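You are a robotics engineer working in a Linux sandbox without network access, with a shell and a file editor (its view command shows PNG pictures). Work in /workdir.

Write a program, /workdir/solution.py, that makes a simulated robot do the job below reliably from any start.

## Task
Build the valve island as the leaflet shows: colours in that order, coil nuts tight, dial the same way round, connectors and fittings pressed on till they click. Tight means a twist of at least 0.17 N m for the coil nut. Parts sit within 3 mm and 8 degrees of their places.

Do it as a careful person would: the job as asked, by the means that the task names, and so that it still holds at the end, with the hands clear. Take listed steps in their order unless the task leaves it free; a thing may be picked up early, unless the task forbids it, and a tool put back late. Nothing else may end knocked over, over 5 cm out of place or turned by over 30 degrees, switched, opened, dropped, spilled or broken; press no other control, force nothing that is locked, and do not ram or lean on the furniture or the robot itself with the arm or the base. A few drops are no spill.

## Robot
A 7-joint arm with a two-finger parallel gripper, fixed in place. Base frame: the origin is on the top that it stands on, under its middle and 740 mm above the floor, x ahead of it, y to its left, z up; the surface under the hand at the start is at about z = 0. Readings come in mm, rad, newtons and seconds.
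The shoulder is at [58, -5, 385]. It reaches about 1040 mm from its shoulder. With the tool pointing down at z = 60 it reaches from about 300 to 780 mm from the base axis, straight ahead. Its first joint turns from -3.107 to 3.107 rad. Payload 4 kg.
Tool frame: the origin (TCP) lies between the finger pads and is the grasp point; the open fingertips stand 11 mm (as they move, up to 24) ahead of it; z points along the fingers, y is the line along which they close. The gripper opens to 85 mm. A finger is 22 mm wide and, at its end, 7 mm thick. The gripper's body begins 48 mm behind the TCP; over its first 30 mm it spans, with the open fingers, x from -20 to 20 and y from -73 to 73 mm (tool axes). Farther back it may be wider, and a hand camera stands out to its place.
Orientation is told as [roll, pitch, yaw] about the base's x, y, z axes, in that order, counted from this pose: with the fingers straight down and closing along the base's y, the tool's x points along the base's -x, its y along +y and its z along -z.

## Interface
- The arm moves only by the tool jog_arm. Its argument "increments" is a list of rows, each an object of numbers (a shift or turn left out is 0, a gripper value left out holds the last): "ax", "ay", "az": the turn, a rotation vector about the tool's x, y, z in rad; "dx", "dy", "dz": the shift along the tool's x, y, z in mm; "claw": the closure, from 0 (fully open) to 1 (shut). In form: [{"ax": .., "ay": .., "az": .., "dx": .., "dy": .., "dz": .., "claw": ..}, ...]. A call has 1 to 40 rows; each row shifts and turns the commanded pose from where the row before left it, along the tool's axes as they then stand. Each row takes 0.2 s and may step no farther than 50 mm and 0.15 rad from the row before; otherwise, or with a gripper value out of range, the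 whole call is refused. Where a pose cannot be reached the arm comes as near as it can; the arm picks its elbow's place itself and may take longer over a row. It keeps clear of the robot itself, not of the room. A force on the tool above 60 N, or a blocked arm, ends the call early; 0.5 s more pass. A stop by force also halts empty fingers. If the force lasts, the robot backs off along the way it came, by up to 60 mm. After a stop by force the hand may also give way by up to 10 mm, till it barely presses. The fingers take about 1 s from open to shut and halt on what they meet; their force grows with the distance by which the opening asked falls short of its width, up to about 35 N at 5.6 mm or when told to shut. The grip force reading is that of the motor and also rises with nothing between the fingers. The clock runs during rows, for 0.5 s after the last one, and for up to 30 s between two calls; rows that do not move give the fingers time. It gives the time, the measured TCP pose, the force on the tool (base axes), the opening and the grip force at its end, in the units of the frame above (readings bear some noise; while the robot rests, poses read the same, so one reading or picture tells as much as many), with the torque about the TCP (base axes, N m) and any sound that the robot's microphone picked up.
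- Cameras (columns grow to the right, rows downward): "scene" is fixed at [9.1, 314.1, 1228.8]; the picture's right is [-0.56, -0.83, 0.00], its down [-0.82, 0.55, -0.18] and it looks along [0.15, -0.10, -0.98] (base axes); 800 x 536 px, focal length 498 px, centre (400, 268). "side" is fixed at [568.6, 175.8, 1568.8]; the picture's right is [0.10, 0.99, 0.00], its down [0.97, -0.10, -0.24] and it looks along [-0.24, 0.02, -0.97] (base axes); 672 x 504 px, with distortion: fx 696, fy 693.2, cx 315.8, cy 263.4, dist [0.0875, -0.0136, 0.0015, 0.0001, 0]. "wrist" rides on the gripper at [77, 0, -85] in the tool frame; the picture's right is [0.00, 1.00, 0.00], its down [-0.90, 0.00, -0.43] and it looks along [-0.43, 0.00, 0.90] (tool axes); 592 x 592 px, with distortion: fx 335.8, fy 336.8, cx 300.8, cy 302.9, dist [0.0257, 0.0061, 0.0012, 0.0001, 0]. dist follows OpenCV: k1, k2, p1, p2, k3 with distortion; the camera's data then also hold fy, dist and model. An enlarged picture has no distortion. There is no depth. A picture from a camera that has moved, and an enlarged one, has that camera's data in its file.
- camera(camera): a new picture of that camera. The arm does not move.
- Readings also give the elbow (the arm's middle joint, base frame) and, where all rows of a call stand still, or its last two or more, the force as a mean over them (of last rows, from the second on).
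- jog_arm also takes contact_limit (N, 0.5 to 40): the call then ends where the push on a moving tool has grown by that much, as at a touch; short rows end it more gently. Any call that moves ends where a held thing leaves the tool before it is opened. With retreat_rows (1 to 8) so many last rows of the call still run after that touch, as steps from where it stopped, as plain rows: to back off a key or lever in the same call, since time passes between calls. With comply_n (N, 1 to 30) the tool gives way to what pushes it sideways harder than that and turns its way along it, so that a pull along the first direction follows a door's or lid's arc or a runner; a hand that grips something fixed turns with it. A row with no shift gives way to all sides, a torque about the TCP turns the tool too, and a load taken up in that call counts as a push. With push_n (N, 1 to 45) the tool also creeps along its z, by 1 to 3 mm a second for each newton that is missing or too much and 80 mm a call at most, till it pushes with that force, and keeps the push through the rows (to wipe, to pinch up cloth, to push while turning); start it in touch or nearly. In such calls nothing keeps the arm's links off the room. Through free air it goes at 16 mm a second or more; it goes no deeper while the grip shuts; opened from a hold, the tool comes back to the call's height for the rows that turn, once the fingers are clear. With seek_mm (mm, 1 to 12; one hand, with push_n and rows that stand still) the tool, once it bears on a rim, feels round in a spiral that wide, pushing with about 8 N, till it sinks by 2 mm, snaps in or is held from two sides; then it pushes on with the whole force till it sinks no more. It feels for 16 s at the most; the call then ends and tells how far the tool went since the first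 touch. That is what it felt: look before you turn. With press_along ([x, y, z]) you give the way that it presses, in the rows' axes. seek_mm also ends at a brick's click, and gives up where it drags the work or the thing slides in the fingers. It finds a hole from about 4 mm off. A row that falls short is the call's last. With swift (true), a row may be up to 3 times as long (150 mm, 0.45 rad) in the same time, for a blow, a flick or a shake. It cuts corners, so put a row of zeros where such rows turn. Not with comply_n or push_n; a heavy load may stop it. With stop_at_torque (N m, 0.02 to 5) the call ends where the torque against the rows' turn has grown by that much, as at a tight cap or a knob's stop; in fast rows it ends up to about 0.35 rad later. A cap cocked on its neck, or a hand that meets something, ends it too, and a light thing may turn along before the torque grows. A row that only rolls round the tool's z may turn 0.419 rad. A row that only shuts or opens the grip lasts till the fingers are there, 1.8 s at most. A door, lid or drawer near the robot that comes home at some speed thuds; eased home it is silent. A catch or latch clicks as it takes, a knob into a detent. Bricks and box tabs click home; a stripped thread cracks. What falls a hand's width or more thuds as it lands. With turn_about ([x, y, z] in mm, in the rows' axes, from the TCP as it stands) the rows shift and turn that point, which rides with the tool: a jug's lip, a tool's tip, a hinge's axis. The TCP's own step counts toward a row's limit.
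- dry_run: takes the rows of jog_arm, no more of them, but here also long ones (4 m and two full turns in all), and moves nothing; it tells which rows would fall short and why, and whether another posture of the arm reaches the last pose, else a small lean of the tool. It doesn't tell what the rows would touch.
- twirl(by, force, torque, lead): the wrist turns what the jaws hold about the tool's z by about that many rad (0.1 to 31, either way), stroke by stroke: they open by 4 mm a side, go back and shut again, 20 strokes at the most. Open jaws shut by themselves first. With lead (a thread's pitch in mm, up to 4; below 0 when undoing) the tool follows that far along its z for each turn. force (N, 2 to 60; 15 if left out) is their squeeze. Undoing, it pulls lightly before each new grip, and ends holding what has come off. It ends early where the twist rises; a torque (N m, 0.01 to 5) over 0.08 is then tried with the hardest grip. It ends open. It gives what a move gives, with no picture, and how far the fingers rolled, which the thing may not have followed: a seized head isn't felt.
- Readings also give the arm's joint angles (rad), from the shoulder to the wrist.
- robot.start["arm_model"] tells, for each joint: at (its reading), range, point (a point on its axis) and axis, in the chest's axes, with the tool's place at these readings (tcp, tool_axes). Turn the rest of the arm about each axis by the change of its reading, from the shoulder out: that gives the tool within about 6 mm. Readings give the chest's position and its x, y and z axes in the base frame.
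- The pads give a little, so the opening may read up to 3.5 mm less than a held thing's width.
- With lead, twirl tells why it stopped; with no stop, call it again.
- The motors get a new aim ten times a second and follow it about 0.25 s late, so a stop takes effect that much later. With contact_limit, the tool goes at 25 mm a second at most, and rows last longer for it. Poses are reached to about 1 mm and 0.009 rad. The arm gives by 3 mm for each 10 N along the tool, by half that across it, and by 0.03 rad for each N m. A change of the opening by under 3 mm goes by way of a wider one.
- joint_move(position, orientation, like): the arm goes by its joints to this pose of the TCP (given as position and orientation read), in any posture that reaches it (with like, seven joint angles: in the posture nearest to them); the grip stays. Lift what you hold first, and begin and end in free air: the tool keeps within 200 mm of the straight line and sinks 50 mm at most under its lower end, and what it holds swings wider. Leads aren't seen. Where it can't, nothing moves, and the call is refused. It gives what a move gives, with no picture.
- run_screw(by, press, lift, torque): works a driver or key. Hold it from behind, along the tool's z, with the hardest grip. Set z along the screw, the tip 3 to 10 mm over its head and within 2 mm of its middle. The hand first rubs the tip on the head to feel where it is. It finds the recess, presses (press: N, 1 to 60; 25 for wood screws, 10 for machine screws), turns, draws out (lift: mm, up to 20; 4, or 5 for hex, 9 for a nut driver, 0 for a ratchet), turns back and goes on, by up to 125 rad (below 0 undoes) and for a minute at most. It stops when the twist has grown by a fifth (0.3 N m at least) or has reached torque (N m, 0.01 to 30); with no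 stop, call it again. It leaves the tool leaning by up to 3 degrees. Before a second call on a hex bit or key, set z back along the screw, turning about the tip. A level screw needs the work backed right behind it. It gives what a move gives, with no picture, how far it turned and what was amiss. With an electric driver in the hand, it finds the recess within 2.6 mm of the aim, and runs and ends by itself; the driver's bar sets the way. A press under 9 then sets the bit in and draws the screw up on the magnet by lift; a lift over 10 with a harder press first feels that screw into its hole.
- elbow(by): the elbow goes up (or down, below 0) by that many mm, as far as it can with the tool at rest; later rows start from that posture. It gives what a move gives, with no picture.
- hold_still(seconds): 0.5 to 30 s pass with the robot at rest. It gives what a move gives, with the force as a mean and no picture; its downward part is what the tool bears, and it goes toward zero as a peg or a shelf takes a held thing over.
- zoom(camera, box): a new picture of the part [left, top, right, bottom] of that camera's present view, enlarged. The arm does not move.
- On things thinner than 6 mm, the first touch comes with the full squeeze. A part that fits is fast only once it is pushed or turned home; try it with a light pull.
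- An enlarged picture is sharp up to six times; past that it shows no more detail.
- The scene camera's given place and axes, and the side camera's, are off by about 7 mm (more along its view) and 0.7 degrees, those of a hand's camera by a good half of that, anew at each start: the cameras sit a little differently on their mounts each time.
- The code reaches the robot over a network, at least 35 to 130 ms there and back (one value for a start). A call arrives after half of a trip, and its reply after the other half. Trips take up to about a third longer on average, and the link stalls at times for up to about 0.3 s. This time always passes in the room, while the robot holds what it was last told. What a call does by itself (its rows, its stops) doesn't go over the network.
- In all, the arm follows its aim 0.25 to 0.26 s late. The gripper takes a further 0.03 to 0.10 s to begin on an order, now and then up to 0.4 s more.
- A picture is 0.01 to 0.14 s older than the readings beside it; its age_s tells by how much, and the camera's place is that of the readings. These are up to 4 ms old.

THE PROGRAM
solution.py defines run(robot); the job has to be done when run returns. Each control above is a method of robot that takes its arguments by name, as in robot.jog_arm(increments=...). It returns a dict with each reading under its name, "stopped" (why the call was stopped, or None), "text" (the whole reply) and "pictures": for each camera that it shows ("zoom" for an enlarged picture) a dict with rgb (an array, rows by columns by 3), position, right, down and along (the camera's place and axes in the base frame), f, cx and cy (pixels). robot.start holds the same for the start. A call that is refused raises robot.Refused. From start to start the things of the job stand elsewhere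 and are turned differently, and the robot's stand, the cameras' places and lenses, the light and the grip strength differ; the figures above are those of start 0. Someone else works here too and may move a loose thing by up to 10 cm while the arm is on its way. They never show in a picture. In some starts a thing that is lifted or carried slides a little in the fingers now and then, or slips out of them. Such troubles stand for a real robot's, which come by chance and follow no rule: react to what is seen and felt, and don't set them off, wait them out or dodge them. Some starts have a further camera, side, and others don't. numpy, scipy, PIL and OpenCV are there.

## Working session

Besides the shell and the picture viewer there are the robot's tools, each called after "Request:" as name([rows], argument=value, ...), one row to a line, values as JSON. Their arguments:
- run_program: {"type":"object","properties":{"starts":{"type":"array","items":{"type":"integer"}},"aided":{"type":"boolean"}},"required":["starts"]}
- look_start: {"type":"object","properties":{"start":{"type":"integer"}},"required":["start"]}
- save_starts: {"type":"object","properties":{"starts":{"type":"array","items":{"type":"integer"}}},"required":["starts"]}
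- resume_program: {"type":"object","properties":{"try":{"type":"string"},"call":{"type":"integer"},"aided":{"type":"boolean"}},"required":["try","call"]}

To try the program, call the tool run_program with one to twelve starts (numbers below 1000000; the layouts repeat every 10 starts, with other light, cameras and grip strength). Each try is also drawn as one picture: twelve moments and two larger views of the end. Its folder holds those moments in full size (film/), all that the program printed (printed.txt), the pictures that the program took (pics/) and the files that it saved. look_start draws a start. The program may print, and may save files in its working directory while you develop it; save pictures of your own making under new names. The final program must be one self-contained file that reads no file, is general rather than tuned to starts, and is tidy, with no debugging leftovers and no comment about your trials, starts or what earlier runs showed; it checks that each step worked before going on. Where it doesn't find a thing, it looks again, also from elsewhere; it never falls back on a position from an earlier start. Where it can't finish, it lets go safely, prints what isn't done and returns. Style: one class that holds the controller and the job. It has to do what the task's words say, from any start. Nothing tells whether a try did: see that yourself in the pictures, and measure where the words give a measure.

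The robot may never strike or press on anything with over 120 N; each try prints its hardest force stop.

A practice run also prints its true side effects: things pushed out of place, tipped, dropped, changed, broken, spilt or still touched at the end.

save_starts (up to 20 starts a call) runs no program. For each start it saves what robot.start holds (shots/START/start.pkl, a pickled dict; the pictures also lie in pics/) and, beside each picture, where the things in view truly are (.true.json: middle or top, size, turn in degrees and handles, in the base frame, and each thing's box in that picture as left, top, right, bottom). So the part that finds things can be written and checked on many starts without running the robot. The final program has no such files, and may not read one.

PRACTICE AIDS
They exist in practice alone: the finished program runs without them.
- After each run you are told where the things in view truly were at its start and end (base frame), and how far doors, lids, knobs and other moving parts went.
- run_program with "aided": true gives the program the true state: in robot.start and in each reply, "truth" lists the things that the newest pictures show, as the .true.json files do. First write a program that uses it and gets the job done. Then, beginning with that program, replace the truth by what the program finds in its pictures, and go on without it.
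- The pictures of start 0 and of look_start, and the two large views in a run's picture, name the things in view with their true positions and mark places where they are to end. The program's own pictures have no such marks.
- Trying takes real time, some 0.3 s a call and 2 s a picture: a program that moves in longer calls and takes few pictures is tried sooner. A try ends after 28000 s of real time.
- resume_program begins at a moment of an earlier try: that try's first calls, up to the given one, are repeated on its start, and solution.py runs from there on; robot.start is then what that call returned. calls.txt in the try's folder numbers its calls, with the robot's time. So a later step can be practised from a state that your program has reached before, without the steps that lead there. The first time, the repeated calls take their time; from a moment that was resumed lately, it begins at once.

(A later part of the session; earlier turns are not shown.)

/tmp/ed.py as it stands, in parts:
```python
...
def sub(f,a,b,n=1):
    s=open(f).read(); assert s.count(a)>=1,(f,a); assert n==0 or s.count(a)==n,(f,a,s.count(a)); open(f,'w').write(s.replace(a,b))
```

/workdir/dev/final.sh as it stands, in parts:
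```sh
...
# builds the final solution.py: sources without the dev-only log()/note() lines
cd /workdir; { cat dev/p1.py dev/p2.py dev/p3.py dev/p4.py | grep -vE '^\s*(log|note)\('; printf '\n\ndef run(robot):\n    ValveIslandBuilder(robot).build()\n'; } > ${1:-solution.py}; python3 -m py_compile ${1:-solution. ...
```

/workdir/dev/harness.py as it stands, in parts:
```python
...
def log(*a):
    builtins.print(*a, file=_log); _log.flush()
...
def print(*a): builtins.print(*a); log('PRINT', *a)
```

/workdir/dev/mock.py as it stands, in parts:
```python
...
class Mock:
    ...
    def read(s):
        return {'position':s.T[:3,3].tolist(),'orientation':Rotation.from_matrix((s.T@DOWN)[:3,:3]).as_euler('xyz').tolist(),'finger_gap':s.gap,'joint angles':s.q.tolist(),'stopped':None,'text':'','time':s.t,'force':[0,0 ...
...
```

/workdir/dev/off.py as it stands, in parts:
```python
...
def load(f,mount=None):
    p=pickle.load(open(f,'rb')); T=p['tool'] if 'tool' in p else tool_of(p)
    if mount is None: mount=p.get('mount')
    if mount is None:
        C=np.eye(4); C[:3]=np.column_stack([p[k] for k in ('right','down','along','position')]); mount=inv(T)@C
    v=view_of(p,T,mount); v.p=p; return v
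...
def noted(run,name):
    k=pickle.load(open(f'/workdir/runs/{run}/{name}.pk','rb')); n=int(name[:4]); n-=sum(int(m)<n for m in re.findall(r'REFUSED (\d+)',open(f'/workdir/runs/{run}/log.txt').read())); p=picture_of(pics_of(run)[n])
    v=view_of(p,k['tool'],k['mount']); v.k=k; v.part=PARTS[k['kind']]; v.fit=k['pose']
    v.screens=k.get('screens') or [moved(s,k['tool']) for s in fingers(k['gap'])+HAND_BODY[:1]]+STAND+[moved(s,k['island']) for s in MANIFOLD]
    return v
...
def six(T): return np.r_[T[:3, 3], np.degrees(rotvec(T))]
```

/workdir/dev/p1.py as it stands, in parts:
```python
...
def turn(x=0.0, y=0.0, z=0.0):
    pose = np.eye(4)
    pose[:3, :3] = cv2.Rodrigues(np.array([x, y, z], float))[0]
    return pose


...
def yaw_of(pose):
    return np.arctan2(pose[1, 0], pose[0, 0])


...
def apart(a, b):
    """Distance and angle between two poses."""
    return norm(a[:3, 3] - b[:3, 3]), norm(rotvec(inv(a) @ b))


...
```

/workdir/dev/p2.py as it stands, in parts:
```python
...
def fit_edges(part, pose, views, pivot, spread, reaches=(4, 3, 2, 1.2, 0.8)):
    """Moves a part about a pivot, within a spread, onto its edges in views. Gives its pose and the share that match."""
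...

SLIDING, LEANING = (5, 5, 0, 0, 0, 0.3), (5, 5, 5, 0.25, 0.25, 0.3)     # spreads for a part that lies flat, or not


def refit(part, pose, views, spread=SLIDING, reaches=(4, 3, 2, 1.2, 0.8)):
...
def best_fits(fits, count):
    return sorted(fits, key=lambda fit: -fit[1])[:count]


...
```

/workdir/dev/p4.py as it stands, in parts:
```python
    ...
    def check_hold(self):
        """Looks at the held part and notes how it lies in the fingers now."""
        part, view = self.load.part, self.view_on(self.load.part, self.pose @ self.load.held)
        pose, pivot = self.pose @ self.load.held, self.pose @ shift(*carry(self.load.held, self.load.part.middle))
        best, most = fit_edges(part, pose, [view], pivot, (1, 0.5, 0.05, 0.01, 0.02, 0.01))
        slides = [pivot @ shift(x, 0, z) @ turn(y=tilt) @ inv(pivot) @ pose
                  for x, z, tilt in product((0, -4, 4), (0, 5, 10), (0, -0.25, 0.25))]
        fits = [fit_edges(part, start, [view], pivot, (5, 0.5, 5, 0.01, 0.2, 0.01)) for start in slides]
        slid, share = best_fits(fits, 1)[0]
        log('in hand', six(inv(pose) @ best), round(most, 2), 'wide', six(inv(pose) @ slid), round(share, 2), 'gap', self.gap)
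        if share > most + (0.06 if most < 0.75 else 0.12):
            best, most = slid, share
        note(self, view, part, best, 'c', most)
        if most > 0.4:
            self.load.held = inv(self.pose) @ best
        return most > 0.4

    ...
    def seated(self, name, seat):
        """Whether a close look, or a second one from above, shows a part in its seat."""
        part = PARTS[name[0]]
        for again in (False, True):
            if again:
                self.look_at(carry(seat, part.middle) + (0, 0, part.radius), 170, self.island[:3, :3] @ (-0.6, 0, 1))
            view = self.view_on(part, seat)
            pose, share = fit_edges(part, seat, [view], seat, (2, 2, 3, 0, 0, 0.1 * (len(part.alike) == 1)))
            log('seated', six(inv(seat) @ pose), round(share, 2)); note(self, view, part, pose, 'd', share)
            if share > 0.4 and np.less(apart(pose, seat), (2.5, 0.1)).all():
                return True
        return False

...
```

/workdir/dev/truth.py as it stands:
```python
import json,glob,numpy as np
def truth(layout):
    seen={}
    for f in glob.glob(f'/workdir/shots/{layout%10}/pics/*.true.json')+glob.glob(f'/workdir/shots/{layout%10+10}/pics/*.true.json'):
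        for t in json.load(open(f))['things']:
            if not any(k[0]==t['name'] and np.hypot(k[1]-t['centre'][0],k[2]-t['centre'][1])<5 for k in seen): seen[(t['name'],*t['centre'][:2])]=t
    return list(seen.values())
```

```bash
cd /workdir; cat dev/p3.py; cat dev/off.py; cat dev/harness.py
```

```text
# ---------------------------------------------------------------- the controller and the job

HOVER = 60.0                            # how far from a part the hand stops for a look
APPROACH = 18.0                         # how far over a stud, plug or nipple a part is brought
PICK_PLAY, LEAVE_PLAY = 13.0, 8.0       # how much wider than the part the fingers open
GOOD_MATCH = 0.5                        # the share of a part's edges that a picture has to show
TWISTS = 0.28, 0.22, 0.19               # N m for a coil nut; the lesser ones serve if the fingers slip round it first
LAST_GRIP, HARDEST_PRESS = 34.0, 21.0   # N, on a coil nut and on what is to click
PAD_GIVE, FULL_SQUEEZE = 1.4, 5.6       # how far inside a part's width the grip begins; how much farther it is full
UNSEEN = box((-200, 900), (-900, 900), (0, 280))
# Side, distance and turn of the hand from which the manifold's ports are sighted, and how far along their row it aims.
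SIGHTINGS = [((-0.4, 0.2, 1), 230, 2.4, -70), ((0.1, -0.6, 1), 200, 1.6, -50), ((0, -0.2, 1), 290, 0.8, -130),
             ((0.5, 0, 1), 200, 0, 60), ((0, 0, 1), 190, 0, -50), ((0.2, 0.3, 1), 290, -0.8, 130),
             ((0.1, 0.6, 1), 200, -1.6, 50), ((-0.1, 0, 1), 250, -2.2, 90)]
# Each round of a search: the turn of its survey, the side from which things are seen, and how unlike they may look.
SEARCHES = [(None, (0, 0, 1), 3), (0.25, (0.3, 0.2, 1), 4.5), (-0.25, (-0.1, -0.35, 1), 7), (0.1, (0, 0, 1), 13)]
PAGE_SIDE = (-0.45, 0, 0.9)             # whence the leaflet is looked at
# Places within easy reach where a part might be set down.
HANDY_SPOTS = np.array([SHOULDER * (1, 1, 0) + radius * np.array([np.cos(bearing), np.sin(bearing), 0])
                        for radius in (400, 440, 360, 480, 520) for bearing in np.arange(-13, 13) * 0.1])


class ValveIslandBuilder:
    """Every step raises RuntimeError, with the reason, if it did not work."""

    def __init__(self, robot):
        self.robot, self.reading = robot, robot.start
        self.lens = robot.start["pictures"]["wrist"]
        self.mount = inv(self.pose) @ frame(*[self.lens[key] for key in ("right", "down", "along", "position")])
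        self.arm = arm_of(robot.start)
        self.aim = self.pose            # the pose that the arm was last told to take
        self.island = None
        self.unseen, self.leaflet, self.walls = [UNSEEN], [], []
        self.mounted = []               # the solids of the manifold and of the parts on it
        self.steps = []                 # the name and the seat of each part that is still to be mounted
        self.things = []                # what lies loose
        self.on_table = np.zeros(len(HANDY_SPOTS), bool)
        self.load = None                # the held part, its width and its pose in the tool frame
        self.fall = None                # the stretch of the way on which a part has left the fingers
        self.fallen = set()             # the names of parts that may not stand upright

    # ------------------------------------------------------------ moving

    @property
    def pose(self):
        pose = shift(*self.reading["position"])
        pose[:3, :3] = Rotation.from_euler("xyz", self.reading["orientation"]).as_matrix()
        return pose @ DOWN

    @property
    def gap(self):
        return self.reading["finger_gap"]

    @property
    def twist(self):
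        return self.reading["joint angles"][6]

    @property
    def fixtures(self):
        return STAND + self.leaflet + self.walls + self.mounted

    @property
    def finished(self):
        """The solids that the island will have gained in the end."""
        return [moved(solid, seat) for name, seat in self.steps for solid in PARTS[name[0]].solids]

    def obstacles(self, without=None):
        loose = [solid for thing in self.things if thing is not without for solid in thing.solids]
        return self.fixtures + self.unseen + loose

    def check_load(self):
        """Notes where a part has left the fingers, so that it is looked for there."""
        if self.load is None:
            return
        if self.gap < 6 or "left the" in (self.reading["stopped"] or ""):
            self.lose(self.load.name, self.load.last_at)
        self.load.last_at = self.pose[:3, 3]

    def lose(self, name, last_at):
        self.load, self.fall = None, (last_at, self.pose[:3, 3])
        self.fallen.add(name)
        self.open_to(max(self.gap, PARTS[name[0]].width) + LEAVE_PLAY)
        raise RuntimeError("it slipped out of the fingers")

    def glide(self, goal, step=20, **options):
        """Goes straight to a tool pose near by. False if the arm stopped on the way."""
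        poses = straight(self.aim, goal, step)
        rows = [row_of(inv(a) @ b) for a, b in zip([self.aim] + poses, poses)]
        for first in range(0, len(rows), 40):
            self.reading = self.robot.jog_arm(increments=rows[first:first + 40], **options)
            self.aim = self.pose if self.reading["stopped"] else poses[min(first + 40, len(poses)) - 1]
            self.check_load()
            if self.reading["stopped"]:
                return False
        return True

    def rest(self):
        self.reading = self.robot.hold_still(seconds=0.5)
        self.check_load()

    def open_to(self, gap):
        if abs(gap - self.gap) > 1.5:
            self.reading = self.robot.jog_arm(increments=[{"claw": float(np.clip(1 - gap / FULLY_OPEN, 0, 1))}])

    def room_at(self, pose, solids, gap=None):
        """How far the hand and its load would be from the table and from solids."""
        points = hand_points(round(gap or self.gap), False)
        if self.load is not None:
            points = np.vstack([points, carry(self.load.held, self.load.part.points)])
        points = carry(pose, points)
        return min(clearance(points, solids), points[:, 2].min())

    def raised(self, joints, height):
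        """A posture like the given one with the tool lifted to a height, as a list of one or none."""
        pose = tool_at(self.arm, joints)[0]
        outward = (wrist_at(pose) - SHOULDER)[:2]
        for out in (0, 12, 30, -30, 60, 100) if pose[2, 3] < height - 15 else ():
            lifted = posture_for(self.arm, shift(*outward / norm(outward) * out, height - pose[2, 3]) @ pose, joints)
            if lifted is not None:
                return [lifted]
        return []

    def ways_to(self, goal, gap=None):
        """The postures of each free way to a tool pose, the lowest way first."""
        solids, first, last = self.obstacles(), np.array(self.reading["joint angles"]), posture_for(self.arm, goal)
        ends = [(pose, self.room_at(pose, solids, gap) - 3) for pose in (self.pose, goal)]
        mast_margin = 18 if clear_of_mast(first, self.pose, 20) else -LINK_RADIUS

        def free(start, end, margin):
            for joints in np.linspace(start, end, int(np.abs(end - start).max() / 0.06) + 3)[1:]:
                pose = tool_at(self.arm, joints)[0]
                needed = min(margin, *[room + 0.15 * apart(pose, at)[0] for at, room in ends])
                if not clear_of_mast(joints, pose, mast_margin) or self.room_at(pose, solids, gap) < needed:
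                    return False
            return True

        heights = (0, 90, 130, 170, 210, 260, 320, 380) if last is not None else ()
        for margin, detour, height in product((24, 9), (False, True), heights):
            stops = [first, *self.raised(first, height), *self.raised(last, height), last]
            if detour:
                bearing = np.clip((first[0] + last[0]) / 2, -1.2, 0.7)
                middle = self.raised(upright_posture(over_table(bearing, 360, 60)), max(height, 90))
                stops = [first, *self.raised(first, height), *middle, *self.raised(last, height), last]
            if all(free(start, end, margin) for start, end in zip(stops, stops[1:])):
                yield [joints for start, end in zip(stops, stops[1:])
                       for joints in np.linspace(start, end, int(np.abs(end - start)[:4].max() / 1.1) + 2)[1:]]

    def can_reach(self, goal, gap=None):
        return any(self.ways_to(goal, gap))

    def travel(self, goal):
        """Goes to a tool pose through free air, with the elbow up."""
        for refusals in range(6):
            way = next(islice(self.ways_to(goal), 2 * refusals, None), None)
            if way is None:
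                break
            try:
                for joints in way:
                    self.swing_to(goal if joints is way[-1] else tool_at(self.arm, joints)[0], joints)
                return
            except self.robot.Refused:
                continue
        raise RuntimeError("there is no free way for the arm")

    def swing_to(self, pose, joints, halvings=3):
        """Goes to a tool pose in a given posture. A swing that the arm refuses is asked for in two halves."""
        place, angles = pose[:3, 3].tolist(), Rotation.from_matrix((pose @ DOWN)[:3, :3]).as_euler("xyz").tolist()
        try:
            self.reading = self.robot.joint_move(position=place, orientation=angles, like=joints.tolist())
        except self.robot.Refused:
            if not halvings:
                raise
            halfway = (joints + self.reading["joint angles"]) / 2
            self.swing_to(tool_at(self.arm, halfway)[0], halfway, halvings - 1)
            self.swing_to(pose, joints, halvings - 1)
        stopped = self.reading["stopped"] or np.greater(apart(self.pose, pose), (6, 0.05)).any()
        self.aim = self.pose if stopped else pose
        self.check_load()
        if stopped:
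            raise RuntimeError("the arm was stopped on its way")

    # ------------------------------------------------------------ seeing

    def picture(self):
        return view_of(self.robot.camera(camera="wrist")["pictures"]["wrist"], self.pose, self.mount, self.screens())

    def stand_at(self, pose):
        """Comes to rest at a tool pose, with the fingers out of the camera's way."""
        self.travel(pose)
        self.open_to(FULLY_OPEN)
        self.rest()

    def picture_from(self, pose):
        self.stand_at(pose)
        return self.picture()

    def close_up(self, point, radius):
        """An enlarged view of what lies within a radius of a point."""
        local = carry(inv(self.pose @ self.mount), point)
        middle = cv2.projectPoints(local, np.zeros(3), np.zeros(3), lens_of(self.lens),
                                   np.array(self.lens.get("dist", np.zeros(5)), float))[0].ravel()
        size = np.array(self.lens["rgb"].shape[1::-1])
        half = np.clip(radius * self.lens["f"] * norm(local) / local[2] ** 2, size.min() / 12, size.min() / 2)
        middle = np.clip(middle, half, size - half)
        reply = self.robot.zoom(camera="wrist", box=[int(edge) for edge in np.r_[middle - half, middle + half]])
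        return view_of(reply["pictures"]["zoom"], self.pose, self.mount, self.screens())

    def view_on(self, part, pose):
        """A close view of a part, once the arm is at rest."""
        self.rest()
        return self.close_up(carry(pose, part.middle), part.radius + 9)

    def screens(self):
        """All that may hide a loose thing from the camera."""
        return [moved(solid, self.pose) for solid in fingers(self.gap) + HAND_BODY[:1]] + self.fixtures

    def look_at(self, target, span, side=(0, 0, 1), twist=0.0):
        """Brings the camera to a distance from a target, as nearly on the given side of it as the room allows."""
        solids, options = self.obstacles(), []
        side = np.divide(side, norm(side))
        facing = shift(*target) @ turn(z=np.arctan2(side[1], side[0])) @ turn(y=np.arccos(side[2]))
        slants = [(0, 0)] + [(slant, bearing) for slant in (0.15, 0.3, 0.5, 0.7) for bearing in np.arange(8) * pi / 4]
        for (slant, bearing), roll, aside, farther in product(slants, np.arange(16) * pi / 8, (0, 0.3), (1, 1.4)):
            eye = facing @ turn(slant * np.cos(bearing), slant * np.sin(bearing)) @ shift(z=span * farther)
            pose = eye @ turn(z=roll) @ DOWN @ turn(x=-aside) @ inv(self.mount)
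            joints = upright_posture(pose) if pose[2, 2] < -0.6 else None
            if joints is not None and joints[1] > 0.15 and 0.5 < joints[3] < 2.45 and abs(joints[6]) < 2.7:
                cost = slant + 0.15 * aside + 0.6 * (farther - 1) + 0.05 * abs(joints[6] - twist)
                options.append((cost, pose, eye[:3, 3]))
        blinds = [solid for solid in self.fixtures if distance(solid, target) > 0]
        for _, pose, eye in sorted(options, key=lambda option: option[0])[:400]:
            in_sight = not hidden(blinds, np.array([target]), eye).any()
            if in_sight and self.room_at(pose, solids, FULLY_OPEN) > 20 and self.can_reach(pose):
                return self.stand_at(pose)
        raise RuntimeError("there is no place to look from")

    def find_walls(self, view):
        """Takes all that is more than a finger's thickness beyond the table's edges for wall."""
        free = open_table(view, self.walls)
        edges = table_edges(view, beside_table(view, free)[0], free) if free.any() else ()
        walls = [box((far + 7, far + 400), (-1500, 1500), (-20, 1500), turn(z=bearing)) for bearing, far in edges]
        self.walls += walls
        self.things = [thing for thing in self.things if clearance(thing.spot[None], walls) > 7]

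    def scan(self, view, known=None):
        """Brings the list of loose things up to date. A known thing is set apart from any that touches it."""
        free = open_table(view, self.walls)
        if free.mean() < 0.02:
            return
        colour, differs = beside_table(view, free)
        bare = cv2.erode((free & ~differs).astype(np.uint8), np.ones((7, 7), np.uint8), borderValue=0)
        self.on_table |= sample(bare, project(view, HANDY_SPOTS[None]))[0] > 0
        self.things = [thing for thing in self.things if not sample(bare, project(view, thing.spot[None, None]))[0, 0]]
        for thing in self.things:
            thing.blur *= 1.03
        if known is not None:
            corners = project(view, np.vstack([solid.corners for solid in known.solids])).round().astype(np.int32)
            differs = cv2.polylines(differs.astype(np.uint8), [cv2.convexHull(corners)], True, 0, 2) > 0
        for new in find_things(view, colour, differs, free):
            rivals = [old for old in self.things
                      if norm(old.spot - new.spot) < 22 or distance(new.solids[0], old.spot) < 0]
            if all(new.blur < old.blur for old in rivals):
                self.forget(*rivals)
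                self.things.append(new)

    def thing_near(self, name, spot, within):
        """Of the things near a spot, the one that is most like the named part, or None."""
        near = [thing for thing in self.things if norm(thing.spot - spot) < within]
        return min(near, key=lambda thing: thing.unlike[name], default=None)

    def forget(self, *things):
        self.things = [known for known in self.things if not any(known is thing for thing in things)]

    # ------------------------------------------------------------ planning a hold

    def room_along(self, start, end, gap, solids):
        """The room round the hand on a straight way, or None if the arm cannot go it."""
        poses = [start] + straight(start, end, 12)
        if any(upright_posture(pose) is None for pose in poses):
            return None
        points, room = hand_points(round(min(gap, FULLY_OPEN))), 8
        for pose in poses:
            room = clearance(carry(pose, points), solids, room)
            if room < 1.5:
                return None
        if clearance(carry(end, points), self.walls, 12) < 12:
            return None
        postures = [posture_for(self.arm, pose) for pose in (start, end, poses[len(poses) // 2])]
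        return None if any(joints is None for joints in postures) else room

    def best_way_round(self, pose, ways, hold, width, solids, rise=None):
        """Cost and tool pose of the best way to take a part at a pose with a hold, or to lower it there; or None."""
        options = []
        for way in ways:
            tool = shift(*pose[:3, 3]) @ turn(z=way) @ shift(*-pose[:3, 3]) @ pose @ hold
            joints = upright_posture(tool)
            if joints is not None and carry(tool, hand_points(round(width), False))[:, 2].min() > 1.5:
                strain = 0.02 * abs(joints[6]) + 0.3 * max(abs(joints[6]) - 2.5, 0) + 10 * max(joints[3] - 2.49, 0)
                options.append((strain + 0.5 * max(0.7 - joints[3], 0), tool))
        best = None
        for strain, tool in sorted(options, key=lambda option: option[0]):
            if best is not None and strain > best[0]:
                break
            above = tool @ shift(z=-HOVER) if rise is None else shift(z=rise) @ tool
            room = self.room_along(tool, above, width + (PICK_PLAY if rise is None else LEAVE_PLAY), solids)
            if room is not None and (best is None or strain + 0.04 * (8 - room) < best[0]):
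                best = strain + 0.04 * (8 - room), tool
        return best

    def seating(self, part, seat, hold, solids):
        """Cost and tool pose of the best way to bring a part into its seat with a hold, or None."""
        if tilt_of(hold @ DOWN) > part.lean:
            return None
        ways = [way for way in part.alike if slack_at(seat @ turn(z=way) @ hold) > part.slack]
        return self.best_way_round(seat, ways, hold, part.width, solids, max(part.entry + APPROACH, 50))

    def plan_hold(self, name, pose, solids, later=()):
        """The tool's poses to pick a part up from a pose and to put it straight into its next seat, or None."""
        part, seat, best = PARTS[name[0]], next(seat for own, seat in self.steps if own == name), (np.inf, None)
        holds = [(abs(lean) + 0.1 * rank + 0.03 * abs(wrap(way - pi)), hold_of(part, tip, way, lean))
                 for (rank, tip), way, lean in product(enumerate(part.tips), part.grips, np.arange(-8, 9) * 0.04)]
        for cost, hold in sorted(holds, key=lambda option: option[0]):
            if cost > best[0] or tilt_of(pose) > 0.2:
                break
            put = self.seating(part, seat, hold, solids)
            take = put and self.best_way_round(pose, part.alike, hold, part.width, [*solids, *later])
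            if take and cost + put[0] + take[0] < best[0]:
                best = cost + put[0] + take[0], (take[1], put[1])
        return best[1]

    def takes(self, part, pose, tilt, solids):
        """Hold, width and rest of each way to take a part and set it down tilted less than so; upright first."""
        for rest in sorted((rest for rest in part.rests if tilt_of(rest) < tilt), key=tilt_of):
            for hold, width, end in holds_for_moving(part, pose, rest):
                if self.best_way_round(pose, (0,), hold, width, solids):
                    yield hold, width, end

    def settings(self, part, source, rest, hold, width, solids):
        """The tool's poses to set a part down on free spots within easy reach; near and roomy spots first."""
        around = solids + self.finished
        rooms = [clearance(spot[None] + [[0, 0, 15], [0, 0, 90]], around, 110) for spot in HANDY_SPOTS]
        spots = [(norm(spot - source) - 6 * room, tuple(spot))
                 for spot, room, seen in zip(HANDY_SPOTS, rooms, self.on_table)
                 if seen and room > part.radius + 28 and norm(spot - source) > 40]
        rest = shift(z=max(0, 2 - carry(rest @ hold, hand_points(round(width), False))[:, 2].min())) @ rest
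        for _, spot in sorted(spots)[:24:2]:
            puts = [self.best_way_round(shift(*spot) @ rest, ways, hold, width, solids, 50)
                    for ways in np.reshape(ANY_WAY, (4, -1))]
            yield from (put for _, put in sorted(filter(None, puts), key=lambda option: option[0]))

    def leads_on(self, name, pose, solids):
        """Whether a part could be mounted from a pose, or else be turned more upright."""
        if tilt_of(pose) < 0.2:
            return self.plan_hold(name, pose, solids, self.finished) is not None
        return any(self.takes(PARTS[name[0]], pose, tilt_of(pose) - 0.4, solids))

    def plan_move(self, thing):
        """Tool pose, width and rest to pick a thing up and set it down more upright or handier; or None."""
        part, solids = PARTS[thing.name[0]], self.obstacles(thing)
        square = self.takes(part, thing.pose, tilt_of(thing.pose) + 0.6, solids)
        askew = ((hold, width, rest) for hold, width, rest in holds_askew(part, thing.pose)
                 if self.best_way_round(thing.pose, (0,), hold, width, thing.solids + solids))
        for hold, width, rest in chain(islice(square, 60), islice(askew, 60)):
            if (next(self.settings(part, thing.spot, rest, hold, width, solids), None) is not None
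                    and self.can_reach(thing.pose @ hold @ shift(z=-HOVER), width + PICK_PLAY)):
                return thing.pose @ hold, width, rest
        return None

    def plan_setting(self):
        """The tool's pose to set the held part down: if it can be, as meant and with a way on; else as it is."""
        load, solids = self.load, self.obstacles()
        for rest, choosy in ((load.rest, True), (load.rest, False), (resting(load.part, self.pose @ load.held), False)):
            for put in islice(self.settings(load.part, load.source, rest, inv(load.held), load.width, solids), 20):
                serves = not choosy or self.leads_on(load.name, put @ load.held, solids)
                if serves and self.can_reach(shift(z=40) @ put):
                    return put
        raise RuntimeError("there is no room to set it down")
import sys,pickle,glob,time
sys.path.insert(0,'/workdir/dev')
exec(open('/workdir/dev/p1.py').read()+open('/workdir/dev/p2.py').read())
from truth import truth
np.set_printoptions(precision=2, suppress=True, linewidth=220)
def tool_of(p):
    T=shift(*p['tcp']); T[:3,:3]=Rotation.from_euler('xyz',p['ori']).as_matrix(); return T@DOWN
def load(f,mount=None):
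    p=pickle.load(open(f,'rb')); T=p['tool'] if 'tool' in p else tool_of(p)
    if mount is None: mount=p.get('mount')
    if mount is None:
        C=np.eye(4); C[:3]=np.column_stack([p[k] for k in ('right','down','along','position')]); mount=inv(T)@C
    v=view_of(p,T,mount); v.p=p; return v
def bgr(v,g=0.7): return np.ascontiguousarray((255*(np.clip(np.exp(v.tone)-6,0,255)/255)**g).astype(np.uint8)[...,::-1])
def grid(ims,cols,size,out='/tmp/m.png'):
    ims=[cv2.resize(i,(size,int(size*i.shape[0]/i.shape[1])),interpolation=cv2.INTER_AREA) for i in ims]
    while len(ims)%cols: ims.append(np.zeros_like(ims[0]))
    cv2.imwrite(out,np.vstack([np.hstack(ims[i:i+cols]) for i in range(0,len(ims),cols)]))
import re
def calibrated(run,name):
    L=open(f'{run}/log.txt').read(); m=re.search(r'calibrated \d+ \[(.*?)\] \[(.*?)\] \[(.*?)\]',L)
    p=pickle.load(open(f'{run}/{name}.pkl','rb'))
    if not m: return load(f'{run}/{name}.pkl')
    x=np.r_[np.array(m[1].split(),float),np.array(m[2].split(),float)/1000]; I=np.array(m[3].split(),float)
    v=load(f'{run}/{name}.pkl',p['mount']@nudge(x)); v.p['island']=flat(I[0],I[1],np.radians(I[5])); return v

import json,os
def pics_of(run):
    run='/workdir/runs/'+run
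    calls=[int(l.split()[0]) for l in open(run+'/calls.txt') if l.split()[3] in('camera','zoom')]
    files=sorted([f for f in glob.glob(run+'/pics/*.png') if not os.path.basename(f).startswith('000_')],key=lambda f:int(os.path.basename(f).split('_')[0]))
    assert len(calls)==len(files),(len(calls),len(files))
    return dict(zip(calls,files))
def picture_of(f):
    p=json.load(open(f[:-4]+'.json')); p['rgb']=cv2.imread(f)[...,::-1]; return p
def noted(run,name):
    k=pickle.load(open(f'/workdir/runs/{run}/{name}.pk','rb')); n=int(name[:4]); n-=sum(int(m)<n for m in re.findall(r'REFUSED (\d+)',open(f'/workdir/runs/{run}/log.txt').read())); p=picture_of(pics_of(run)[n])
    v=view_of(p,k['tool'],k['mount']); v.k=k; v.part=PARTS[k['kind']]; v.fit=k['pose']
    v.screens=k.get('screens') or [moved(s,k['tool']) for s in fingers(k['gap'])+HAND_BODY[:1]]+STAND+[moved(s,k['island']) for s in MANIFOLD]
    return v
def draw(v,part=None,pose=None,text=''):
    im=bgr(v,0.6)
    if part is not None:
        for u in project(v,shown_edges(part,pose,v)[0]): cv2.circle(im,(int(round(u[0])),int(round(u[1]))),1,(0,255,0),-1)
    cv2.putText(im,text,(5,30),0,1,(0,255,255),2); return im
MOUNT0=frame([0,1,0],[-0.9,0,-0.4359],[-0.4359,0,0.9],[77,0,-85])
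def raw_view(f):
    p=picture_of(f); C=frame(*[p[k] for k in ('right','down','along','position')])
    u,_,w=np.linalg.svd(C[:3,:3]); C[:3,:3]=u@w
    return view_of(p,C@inv(MOUNT0),MOUNT0)

def six(T): return np.r_[T[:3, 3], np.degrees(rotvec(T))]


# ======== development harness
import builtins, pickle, time, traceback
np.set_printoptions(precision=2, suppress=True, linewidth=220)
_log = open('log.txt', 'w'); _replies = open('replies.pk', 'wb')
def log(*a):
    builtins.print(*a, file=_log); _log.flush()
_view_of = view_of
_last = {}
def view_of(picture, tool, mount, screens=()):
    view = _view_of(picture, tool, mount, screens); view.raw = dict(picture, tool=tool, mount=mount); return view
def keep(view, name, **more):
    pickle.dump(dict(view.raw, **more), open(name + '.pkl', 'wb'))
def show(b, tag=''):
    l = b.reading
    log(tag, 't', l['time'], l['position'], l['orientation'], 'F', l['force'], 'T', l['ft_torque'], 'gap', l['finger_gap'], l['grasp_force'], 'q', l['joint angles'], l['stopped'] or '')
class Spy:
    def __init__(s, robot): s._r = robot; s.n = 0; s.verbose = False; s.truth = None
    def __getattr__(s, k):
        f = getattr(s._r, k)
        if k in ('start', 'Refused') or not callable(f): return f
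        def call(**a):
            s.n += 1
            try: l = f(**a)
            except s._r.Refused as e:
                log('   REFUSED', s.n, k, {x: y for x, y in a.items() if x != 'increments'}, e); raise
            if k in ('camera', 'zoom'): s.truth = l.get('truth')
            pickle.dump((s.n, k, {x: y for x, y in l.items() if x != 'pictures'}), _replies); _replies.flush()
            if 'position' in l:
                extra = [x for x in l['text'].split('\n') if x.split(':')[0] not in ('time', 'position', 'orientation', 'force', 'ft_torque', 'finger_gap', 'grasp_force', 'joint angles', 'elbow', 'chest position', 'chest axes', 'mean force', "joints allow a turn about the tool's z of") and not x.startswith('stopped') and x.strip()]
                opts = {x: (np.round(y, 2).tolist() if not isinstance(y, bool) else y) for x, y in a.items() if x not in ('increments', 'position', 'orientation', 'like')}
                dq = '' if 'like' not in a else f"dq {np.abs(np.array(a['like']) - l['joint angles']).max():.2f}"
                if s.verbose or l['stopped']:
                    log(f'   {s.n} {k} {len(a.get("increments", []))}', opts or '', 't', l['time'], l['position'], l['orientation'], 'F', l['force'], 'T', l['ft_torque'], 'gap', l['finger_gap'], l['grasp_force'], 'q', np.round(l['joint angles'], 2).tolist(), dq, (l['stopped'] or '')[:70], ' | '.join(extra))
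            return l
        return call
def start(robot, job, verbose=True):
    spy = Spy(robot); spy.verbose = verbose
    pickle.dump(dict(robot.start, pictures={'wrist': robot.start['pictures']['wrist']}), open('start.pk', 'wb'))
    b = ValveIslandBuilder(spy); t = time.time()
    try: job(b)
    except Exception: log(traceback.format_exc())
    log('real seconds', round(time.time() - t), 'cpu', round(time.process_time()))
def overlay(view, part, pose, name, screens=(), text=''):
    im = np.ascontiguousarray((255 * (np.clip(np.exp(view.tone) - 6, 0, 255) / 255) ** 0.6).astype(np.uint8)[..., ::-1])
    for u in project(view, shown_edges(part, pose, view)[0]):
        cv2.circle(im, (int(round(u[0])), int(round(u[1]))), 1, (0, 255, 0), -1)
    cv2.putText(im, text, (5, 580), 0, 0.8, (0, 255, 255), 2)
    cv2.imwrite(name + '.jpg', im)
def six(T): return np.r_[T[:3, 3], np.degrees(rotvec(T))]
T0 = time.time(); _n = [0]
def note(b, view, part, pose, tag, share, thing=None):
    name = f"{b.robot.n:04}{tag}"
    pickle.dump(dict(pose=pose, tool=view.tool, mount=b.mount, gap=b.gap, kind=[k for k in PARTS if PARTS[k] is part][0], share=share, island=b.island,
                     screens=view.screens, thing=thing, truth=getattr(b.robot, 'truth', None)), open(name + '.pk', 'wb'))
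    if share < 0.5: overlay(view, part, pose, name, (), f'{name} {share:.2f}')
def print(*a): builtins.print(*a); log('PRINT', *a)
```

```bash
cd /workdir; grep -n -v '^   [0-9]' runs/036_start91/log.txt | sed -n '/===== (.gauge/,$p' | cut -c1-220 | head -30; ls runs/036_start91/*.pk | tail -30 | xargs -n1 basename | tr '\n' ' '
```

```text
1238:===== ('gauge', None) 2364.6 1696
1242:located ('gauge', None) [ 287.52 -404.41    0.     -0.     -0.   -156.49] 0.95 0.1
1243:alone (('gauge', None), np.float64(0.3))
1244:take [ 286.68 -404.78   35.81    0.47   -2.26   23.5 ] hold [  0.91   0.    35.81   3.6   -0.   179.96]
1248:confirm [-0.41  0.14  0.    0.    0.    0.16] 0.9
1251:confirm [0.28 0.04 0.   0.   0.   0.  ] 0.83
1258:in hand [ 1.84  0.22 -0.15 -0.11  0.55 -0.02] 0.47 wide [-0.52 -0.13 -4.86 -0.04 -0.67 -0.03] 0.74 gap 37.2
1261:in hand [-0.02 -0.05  0.   -0.06  0.03 -0.03] 0.74 wide [ 0.11 -0.08  0.06 -0.12 -0.17 -0.01] 0.74 gap 37.2
1263:over [ -1.49   0.44 -12.11  -0.11  -0.16  -0.24]
1265:click -0.23237516884309173 [-0.7, -2.7, -2.1]
1267:fastened True -0.2 [-1.4, -2.0, -2.5]
1271:seated [-0.12 -0.35 -0.32  0.    0.   -6.78] 0.87
1276:seated [ 0.38 -0.09  0.06  0.    0.   -7.14] 0.9
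1277:PRINT gauge: it is not seen in its seat
1345:PRINT gauge: it is not to be found
1412:PRINT gauge: it is not to be found
1479:PRINT gauge: it is not to be found
1546:PRINT gauge: it is not to be found
1613:PRINT gauge: it is not to be found
1680:PRINT gauge: it is not to be found
1747:PRINT gauge: it is not to be found
1814:PRINT gauge: it is not to be found
1881:PRINT gauge: it is not to be found
1882:PRINT Stopped: it is not to be found. Not mounted: gauge.
1885:real seconds 2490 cpu 438
1049d.pk 1057a.pk 1061b.pk 1064b.pk 1071c.pk 1079d.pk 1085a.pk 1089b.pk 1092b.pk 1099c.pk 1104c.pk 1112a.pk 1116b.pk 1119b.pk 1126c.pk 1133d.pk 1138a.pk 1142b.pk 1145b.pk 1153c.pk 1163d.pk 1168a.pk 1172b.pk 1175b.pk 1182c.pk 1185c.pk 1192d.pk 1197d.pk replies.pk start.pk 
```

```bash
cd /workdir; cat > /tmp/troll.py <<'E'
exec(open('/workdir/dev/off.py').read())
for run in sorted(glob.glob('/workdir/runs/03[56]_start*'))+sorted(glob.glob('/workdir/runs/027_start*')):
    r=os.path.basename(run); out=[]
    for f in sorted(glob.glob(run+'/*[cd].pk')):
        k=pickle.load(open(f,'rb'))
        if k['kind']!='gauge': continue
        n=os.path.basename(f)[:-3]
        if n[-1]=='d':
            out.append(f"seat {np.degrees(yaw_of(inv(k['island'])@k['pose'])):.1f}"); continue
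        v=noted(r,n); part=v.part; best=v.fit
        fits=[fit_edges(part,best@turn(z=w),[v],best,(0.5,0.5,0.05,0,0,0.1)) for w in np.arange(-3,4)*0.15]
        p,s=best_fits(fits,1)[0]
        out.append(f"{n} {k['share']:.2f}->{s:.2f} roll {six(inv(best)@p)[5]:.1f} (own {six(inv(best)@fits[3][0])[5]:.1f} {fits[3][1]:.2f})")
    print(r[4:],' | '.join(out))
E
python3 /tmp/troll.py
```

```text
start72 1381c 0.80->0.81 roll -0.7 (own -0.0 0.81) | seat 0.0
start73 
start74 1103c 0.80->0.80 roll -0.3 (own -0.3 0.80) | seat 0.3
start75 1048c 0.78->0.79 roll -0.3 (own -0.3 0.79) | seat 0.3
start76 1013c 0.76->0.77 roll -0.3 (own -0.3 0.77) | seat -0.0
start77 1031c 0.82->0.82 roll 0.0 (own 0.0 0.82) | seat 0.1
start78 1595c 0.81->0.82 roll -0.1 (own -0.1 0.82) | seat 0.3
start79 1041c 0.82->0.82 roll 0.9 (own 0.3 0.82) | seat -0.1
start80 1050c 0.88->0.88 roll -0.0 (own -0.0 0.88) | 1072c 0.83->0.83 roll 0.7 (own 0.0 0.83) | seat 0.2
start81 0986c 0.81->0.81 roll -0.9 (own -0.2 0.81) | seat 0.1
start82 1056c 0.79->0.80 roll -0.3 (own -0.3 0.80) | seat 0.1
start83 1168c 0.85->0.85 roll -0.0 (own -0.0 0.85) | 1171c 0.86->0.85 roll 0.0 (own 0.0 0.85) | seat 0.2
start84 1072c 0.80->0.80 roll -0.5 (own -0.5 0.80) | seat 0.4
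start85 1028c 0.78->0.78 roll -0.2 (own -0.2 0.78) | seat 0.0
start86 1014c 0.81->0.81 roll 0.6 (own -0.1 0.81) | seat -0.1
start87 1183c 0.80->0.80 roll -0.1 (own -0.1 0.80) | seat 0.4
start88 0998c 0.83->0.84 roll 0.0 (own 0.0 0.84) | seat -0.0
start89 1043c 0.80->0.80 roll 0.7 (own 0.1 0.80) | seat 0.2
start90 1036c 0.78->0.79 roll -1.2 (own -0.5 0.78) | 1058c 0.81->0.81 roll -0.9 (own -0.2 0.81) | seat 0.5
start91 1182c 0.74->0.84 roll -8.3 (own -6.7 0.83) | 1185c 0.74->0.84 roll -7.4 (own -6.6 0.83) | seat -6.8 | seat -7.1
start92 1205c 0.81->0.81 roll -0.7 (own -0.1 0.81) | seat -0.1
start93 1009c 0.80->0.80 roll 0.3 (own 0.3 0.80) | seat 0.4
start94 0992c 0.78->0.78 roll -0.4 (own -0.4 0.78) | seat -0.2
start95 1082c 0.77->0.78 roll -0.0 (own -0.0 0.78) | seat -0.0
start60 
start61 0948c 0.80->0.81 roll -0.1 (own -0.1 0.81) | seat 0.1
start62 1147c 0.81->0.80 roll -0.1 (own -0.1 0.80) | seat 0.2
start63 1007c 0.81->0.81 roll -0.4 (own 0.2 0.80) | seat 0.2
start64 1012c 0.79->0.79 roll -0.4 (own -0.4 0.79) | seat -0.1
start65 1007c 0.78->0.78 roll -0.1 (own -0.1 0.78) | seat 0.3
start66 1052c 0.82->0.82 roll 0.7 (own 0.0 0.82) | seat 0.0
start67 1019c 0.83->0.83 roll 0.0 (own 0.0 0.83) | seat 0.2
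start68 1045c 0.81->0.82 roll -0.6 (own -0.0 0.82) | seat 0.1
start69 1044c 0.81->0.82 roll 0.7 (own 0.0 0.81) | seat -0.1
start70 1027c 0.86->0.87 roll -0.2 (own -0.2 0.87) | 1049c 0.83->0.84 roll 0.1 (own 0.1 0.84) | seat 0.1
start71 1233c 0.81->0.82 roll -0.4 (own -0.4 0.82) | seat -0.3
```

```bash
cd /workdir; cat > /tmp/wide.py <<'E'
import re,glob,numpy as np
for run in sorted(glob.glob('/workdir/runs/03[56]_start*'))+sorted(glob.glob('/workdir/runs/027_start*')):
    cur=None; L=[l for l in open(run+'/log.txt') if not l.startswith('   ')]
    for i,l in enumerate(L):
        if l.startswith('located'): cur=l.split("'")[1]
        m=re.match(r'in hand \[(.*?)\] ([\d.]+) wide \[(.*?)\] ([\d.]+)',l)
        if m:
            a=np.array(m[1].split(),float); b=np.array(m[3].split(),float); s0,s1=float(m[2]),float(m[4])
            if s1>s0+(0.055 if s0<0.75 else 0.115) and s1<s0+0.14:
                nxt=[x for x in L[i+1:i+5] if x.startswith(('PRINT','seated','fastened','click'))]
                print(run[-11:],cur,s0,s1,'narrow',a[[0,2,4]],'wide',b[[0,2,4]],'|',(nxt[0][:50].strip() if nxt else ''))
E
python3 /tmp/wide.py
```

```text
035_start72 silencer 0.64 0.77 narrow [0.52 0.01 0.01] wide [1.71 2.82 3.4 ] | PRINT silencer: it lies badly in the fingers
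035_start78 silencer 0.73 0.8 narrow [ 2.21 -0.68  0.02] wide [-0.95 -4.09  0.39] | click -4.818867080989321 [-1.2, 0.6, 0.4]
036_start84 connector 0.5 0.58 narrow [ 0.37 -0.02 -0.44] wide [  4.62   0.99 -16.76] | PRINT connector: it lies badly in the fingers
036_start85 cap 0.6 0.66 narrow [ 0.04  0.05 -0.11] wide [ 2.02  2.63 -2.44] | click -0.629137722122195 [1.6, 0.1, 1.4]
036_start87 body 0.63 0.76 narrow [ 0.71 -0.24  1.26] wide [-0.56 -1.97  2.29] | fastened True 0.4 [-0.6, -2.9, 3.0]
036_start91 body 0.68 0.81 narrow [ 0.57 -0.17  0.87] wide [-0.56 -1.82  2.07] | fastened True 0.1 [-4.1, -1.7, 3.2]
036_start91 silencer 0.68 0.79 narrow [-0.13 -0.04  0.15] wide [1.75 2.34 3.31] | PRINT silencer: it lies badly in the fingers
036_start95 silencer 0.74 0.81 narrow [ 0.02 -0.02  0.12] wide [0.87 1.54 2.8 ] | PRINT silencer: it lies badly in the fingers
036_start95 silencer 0.72 0.82 narrow [-0.42  0.02  0.06] wide [0.52 2.04 1.94] | PRINT silencer: it lies badly in the fingers
027_start64 silencer 0.73 0.8 narrow [-0.54  0.04  0.08] wide [0.49 2.14 3.03] | PRINT silencer: it lies badly in the fingers
027_start66 body 0.17 0.23 narrow [-0.34 -0.02  0.08] wide [-1.82  4.14 -1.52] | 
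027_start68 silencer 0.74 0.8 narrow [-0.67 -0.04  0.08] wide [0.34 2.05 2.25] | click 2.6940954622107824 [1.4, -2.2, -2.6]
```

```bash
cd /workdir; cat > /tmp/e.py <<'E'
exec(open('/tmp/ed.py').read())
sub('dev/p4.py','''        if share > most + (0.06 if most < 0.75 else 0.12):
            best, most = slid, share
''','''        likely = most < 0.75 and (slid - best)[2] @ np.r_[part.middle, 1] < 1       # a part slides down, not up
        if share > most + (0.06 if likely else 0.14):
            best, most = slid, share
        if len(part.spins) > len(part.alike):                                       # a dial can also roll
            rolls = [best @ turn(z=way) for way in np.arange(-3, 4) * 0.15]
            rolled, share = best_fits([fit_edges(part, way, [view], best, ROLLING) for way in rolls], 1)[0]
            log('roll', six(inv(best) @ rolled), round(share, 2))
            if share > most + 0.03:
                best, most = rolled, share
''')
sub('dev/p2.py','''SLIDING, LEANING = (5, 5, 0, 0, 0, 0.3), (5, 5, 5, 0.25, 0.25, 0.3)     # spreads for a part that lies flat, or not
''','''SLIDING, LEANING = (5, 5, 0, 0, 0, 0.3), (5, 5, 5, 0.25, 0.25, 0.3)     # spreads for a part that lies flat, or not
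ROLLING = 0.5, 0.5, 0.05, 0, 0, 0.1                                     # and for a round one between the fingers
''')
sub('dev/p4.py','np.less(apart(pose, seat), (2.5, 0.1))','np.less(apart(pose, seat), (2.5, 0.125))')
E
python3 /tmp/e.py; cat /tmp/ed.py; sed -n '/def check_hold/,/def let_go/p' dev/p4.py; cat dev/resume.py dev/full.py dev/mk.sh dev/final.sh; cat dev/replay.py | head -60
```

```text
import re
def sub(f,a,b,n=1):
    s=open(f).read(); assert s.count(a)>=1,(f,a); assert n==0 or s.count(a)==n,(f,a,s.count(a)); open(f,'w').write(s.replace(a,b))
    def check_hold(self):
        """Looks at the held part and notes how it lies in the fingers now."""
        part, view = self.load.part, self.view_on(self.load.part, self.pose @ self.load.held)
        pose, pivot = self.pose @ self.load.held, self.pose @ shift(*carry(self.load.held, self.load.part.middle))
        best, most = fit_edges(part, pose, [view], pivot, (1, 0.5, 0.05, 0.01, 0.02, 0.01))
        slides = [pivot @ shift(x, 0, z) @ turn(y=tilt) @ inv(pivot) @ pose
                  for x, z, tilt in product((0, -4, 4), (0, 5, 10), (0, -0.25, 0.25))]
        fits = [fit_edges(part, start, [view], pivot, (5, 0.5, 5, 0.01, 0.2, 0.01)) for start in slides]
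        slid, share = best_fits(fits, 1)[0]
        log('in hand', six(inv(pose) @ best), round(most, 2), 'wide', six(inv(pose) @ slid), round(share, 2), 'gap', self.gap)
        likely = most < 0.75 and (slid - best)[2] @ np.r_[part.middle, 1] < 1       # a part slides down, not up
        if share > most + (0.06 if likely else 0.14):
            best, most = slid, share
        if len(part.spins) > len(part.alike):                                       # a dial can also roll
            rolls = [best @ turn(z=way) for way in np.arange(-3, 4) * 0.15]
            rolled, share = best_fits([fit_edges(part, way, [view], best, ROLLING) for way in rolls], 1)[0]
            log('roll', six(inv(best) @ rolled), round(share, 2))
            if share > most + 0.03:
                best, most = rolled, share
        note(self, view, part, best, 'c', most)
        if most > 0.4:
            self.load.held = inv(self.pose) @ best
        return most > 0.4

    def let_go(self, width):
ARM = {'at': [-0.46688, 0.67422, -1.02695, 1.60867, 0.60772, 1.21039, 2.45603], 'range': [[-3.05433, 3.05433], [-2.19911, 2.19911], [-3.05433, 3.05433], [0.03491, 2.53073], [-3.05433, 3.05433], [-2.04204, 2.04204], [-3.05433, 3.05433]], 'point': [[60.0, 0.0, -128.3], [57.6, -4.8, 0.0], [172.0, -69.6, 164.4], [287.0, -123.8, 332.1], [435.6, 4.5, 262.1], [512.3, 67.4, 224.8], [512.2, 67.5, 57.3]], 'axis': [[0.0, 0.0, 1.0], [0.4501, 0.893, 0.0], [-0.5575, 0.281, -0.7812], [-0.3641, 0.763, 0.5342], [-0.7245, -0.5924, 0.3524], [-0.6331, 0.7741, -0.0002], [-0.0003, 0.0, 1.0]], 'slides': [False, False, False, False, False, False, False], 'tcp': [512.2, 67.5, -84.7], 'tool_axes': [[-1.0, -0.0001, -0.0003], [-0.0001, 1.0, 0.0], [0.0003, 0.0, -1.0]]}
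_init = ValveIslandBuilder.__init__
def resumed_init(self, robot):
    if 'wrist' not in robot.start.get('pictures', {}):
        robot.start['pictures'] = robot.camera(camera='wrist')['pictures']
    if 'arm_model' not in robot.start: robot.start['arm_model'] = ARM
    _init(self, robot)
ValveIslandBuilder.__init__ = resumed_init
def run(robot): start(robot, lambda b: b.build())
#!/bin/bash
cd /workdir; cat dev/p1.py dev/p2.py dev/p3.py dev/p4.py dev/harness.py "$@" > solution.py; python3 -m py_compile solution.py
#!/bin/bash
# builds the final solution.py: sources without the dev-only log()/note() lines
cd /workdir; { cat dev/p1.py dev/p2.py dev/p3.py dev/p4.py | grep -vE '^\s*(log|note)\('; printf '\n\ndef run(robot):\n    ValveIslandBuilder(robot).build()\n'; } > ${1:-solution.py}; python3 -m py_compile ${1:-solution.py}
"""exec this, then b = replay(run, upto, version): runs the program on the recorded replies till call `upto`."""
import sys,pickle,glob,time,re,json,os,ast
sys.path.insert(0,'/workdir/dev')
VER=os.environ.get('VER','')
exec(''.join(open(f'/workdir/dev/p{i}{VER}.py').read() for i in (1,2,3,4)))
np.set_printoptions(precision=2, suppress=True, linewidth=220)
def six(T): return np.r_[T[:3, 3], np.degrees(rotvec(T))]
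def log(*a):
    if os.environ.get('LOG'): print(*a)
def note(*a): pass
T0=0
class Halt(BaseException): pass
class Replay:
    class Refused(Exception): pass
    def __init__(s,run,upto):
        s.dir=d='/workdir/runs/'+run; s.n=0; s.upto=upto; L=open(d+'/log.txt').read()
        s.refused={int(m) for m in re.findall(r'REFUSED (\d+)',L)}
        s.files=iter(sorted([f for f in glob.glob(d+'/pics/*.png') if not os.path.basename(f).startswith('000_')],key=lambda f:int(os.path.basename(f).split('_')[0])))
        s.replies={}
        if os.path.exists(d+'/replies.pk'):
            s.start=pickle.load(open(d+'/start.pk','rb')); f=open(d+'/replies.pk','rb')
            while f.peek(1): n,k,l=pickle.load(f); s.replies[n]=(k,l)
        else:
            s.start=pickle.load(open(f'/workdir/shots/{run.split("start")[1]}/start.pkl','rb'))
            for m in re.finditer(r'^   (\d+) (\w+) \d+ .*? t (\S+) (\[.*?\]) (\[.*?\]) F (\[.*?\]) T \[.*?\] gap (\S+) \S+ q (\[.*?\]) (?:dq \S+)? (.*)$',L,re.M):
                e=ast.literal_eval; t=m[9].strip()
                s.replies[int(m[1])]=(m[2],{'time':float(m[3]),'position':e(m[4]),'orientation':e(m[5]),'force':e(m[6]),'finger_gap':float(m[7]),'joint angles':e(m[8]),'text':t,'stopped':t if re.match('stopped|the ',t) else None})
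    def __getattr__(s,k):
        def call(**a):
            s.n+=1
            if s.n>s.upto: raise Halt
            if s.n in s.refused: raise s.Refused()
            if k in('camera','zoom'):
                f=next(s.files); p=json.load(open(f[:-4]+'.json')); p['rgb']=cv2.imread(f)[...,::-1]
                return {'pictures':{'wrist':p,'zoom':p}}
            kk,l=s.replies.get(s.n,(None,None))
            if kk!=k: print('DIVERGED at',s.n,k,kk); raise Halt
            return l
        return call
def replay(run,upto,patch=None):
    b=ValveIslandBuilder(Replay(run,upto))
    if patch: patch(b)
    try: b.build()
    except Halt: pass
    return b
def save(b,f): 
    pickle.dump({k:v for k,v in vars(b).items() if k!='robot' and not callable(v)},open(f,'wb'))
```

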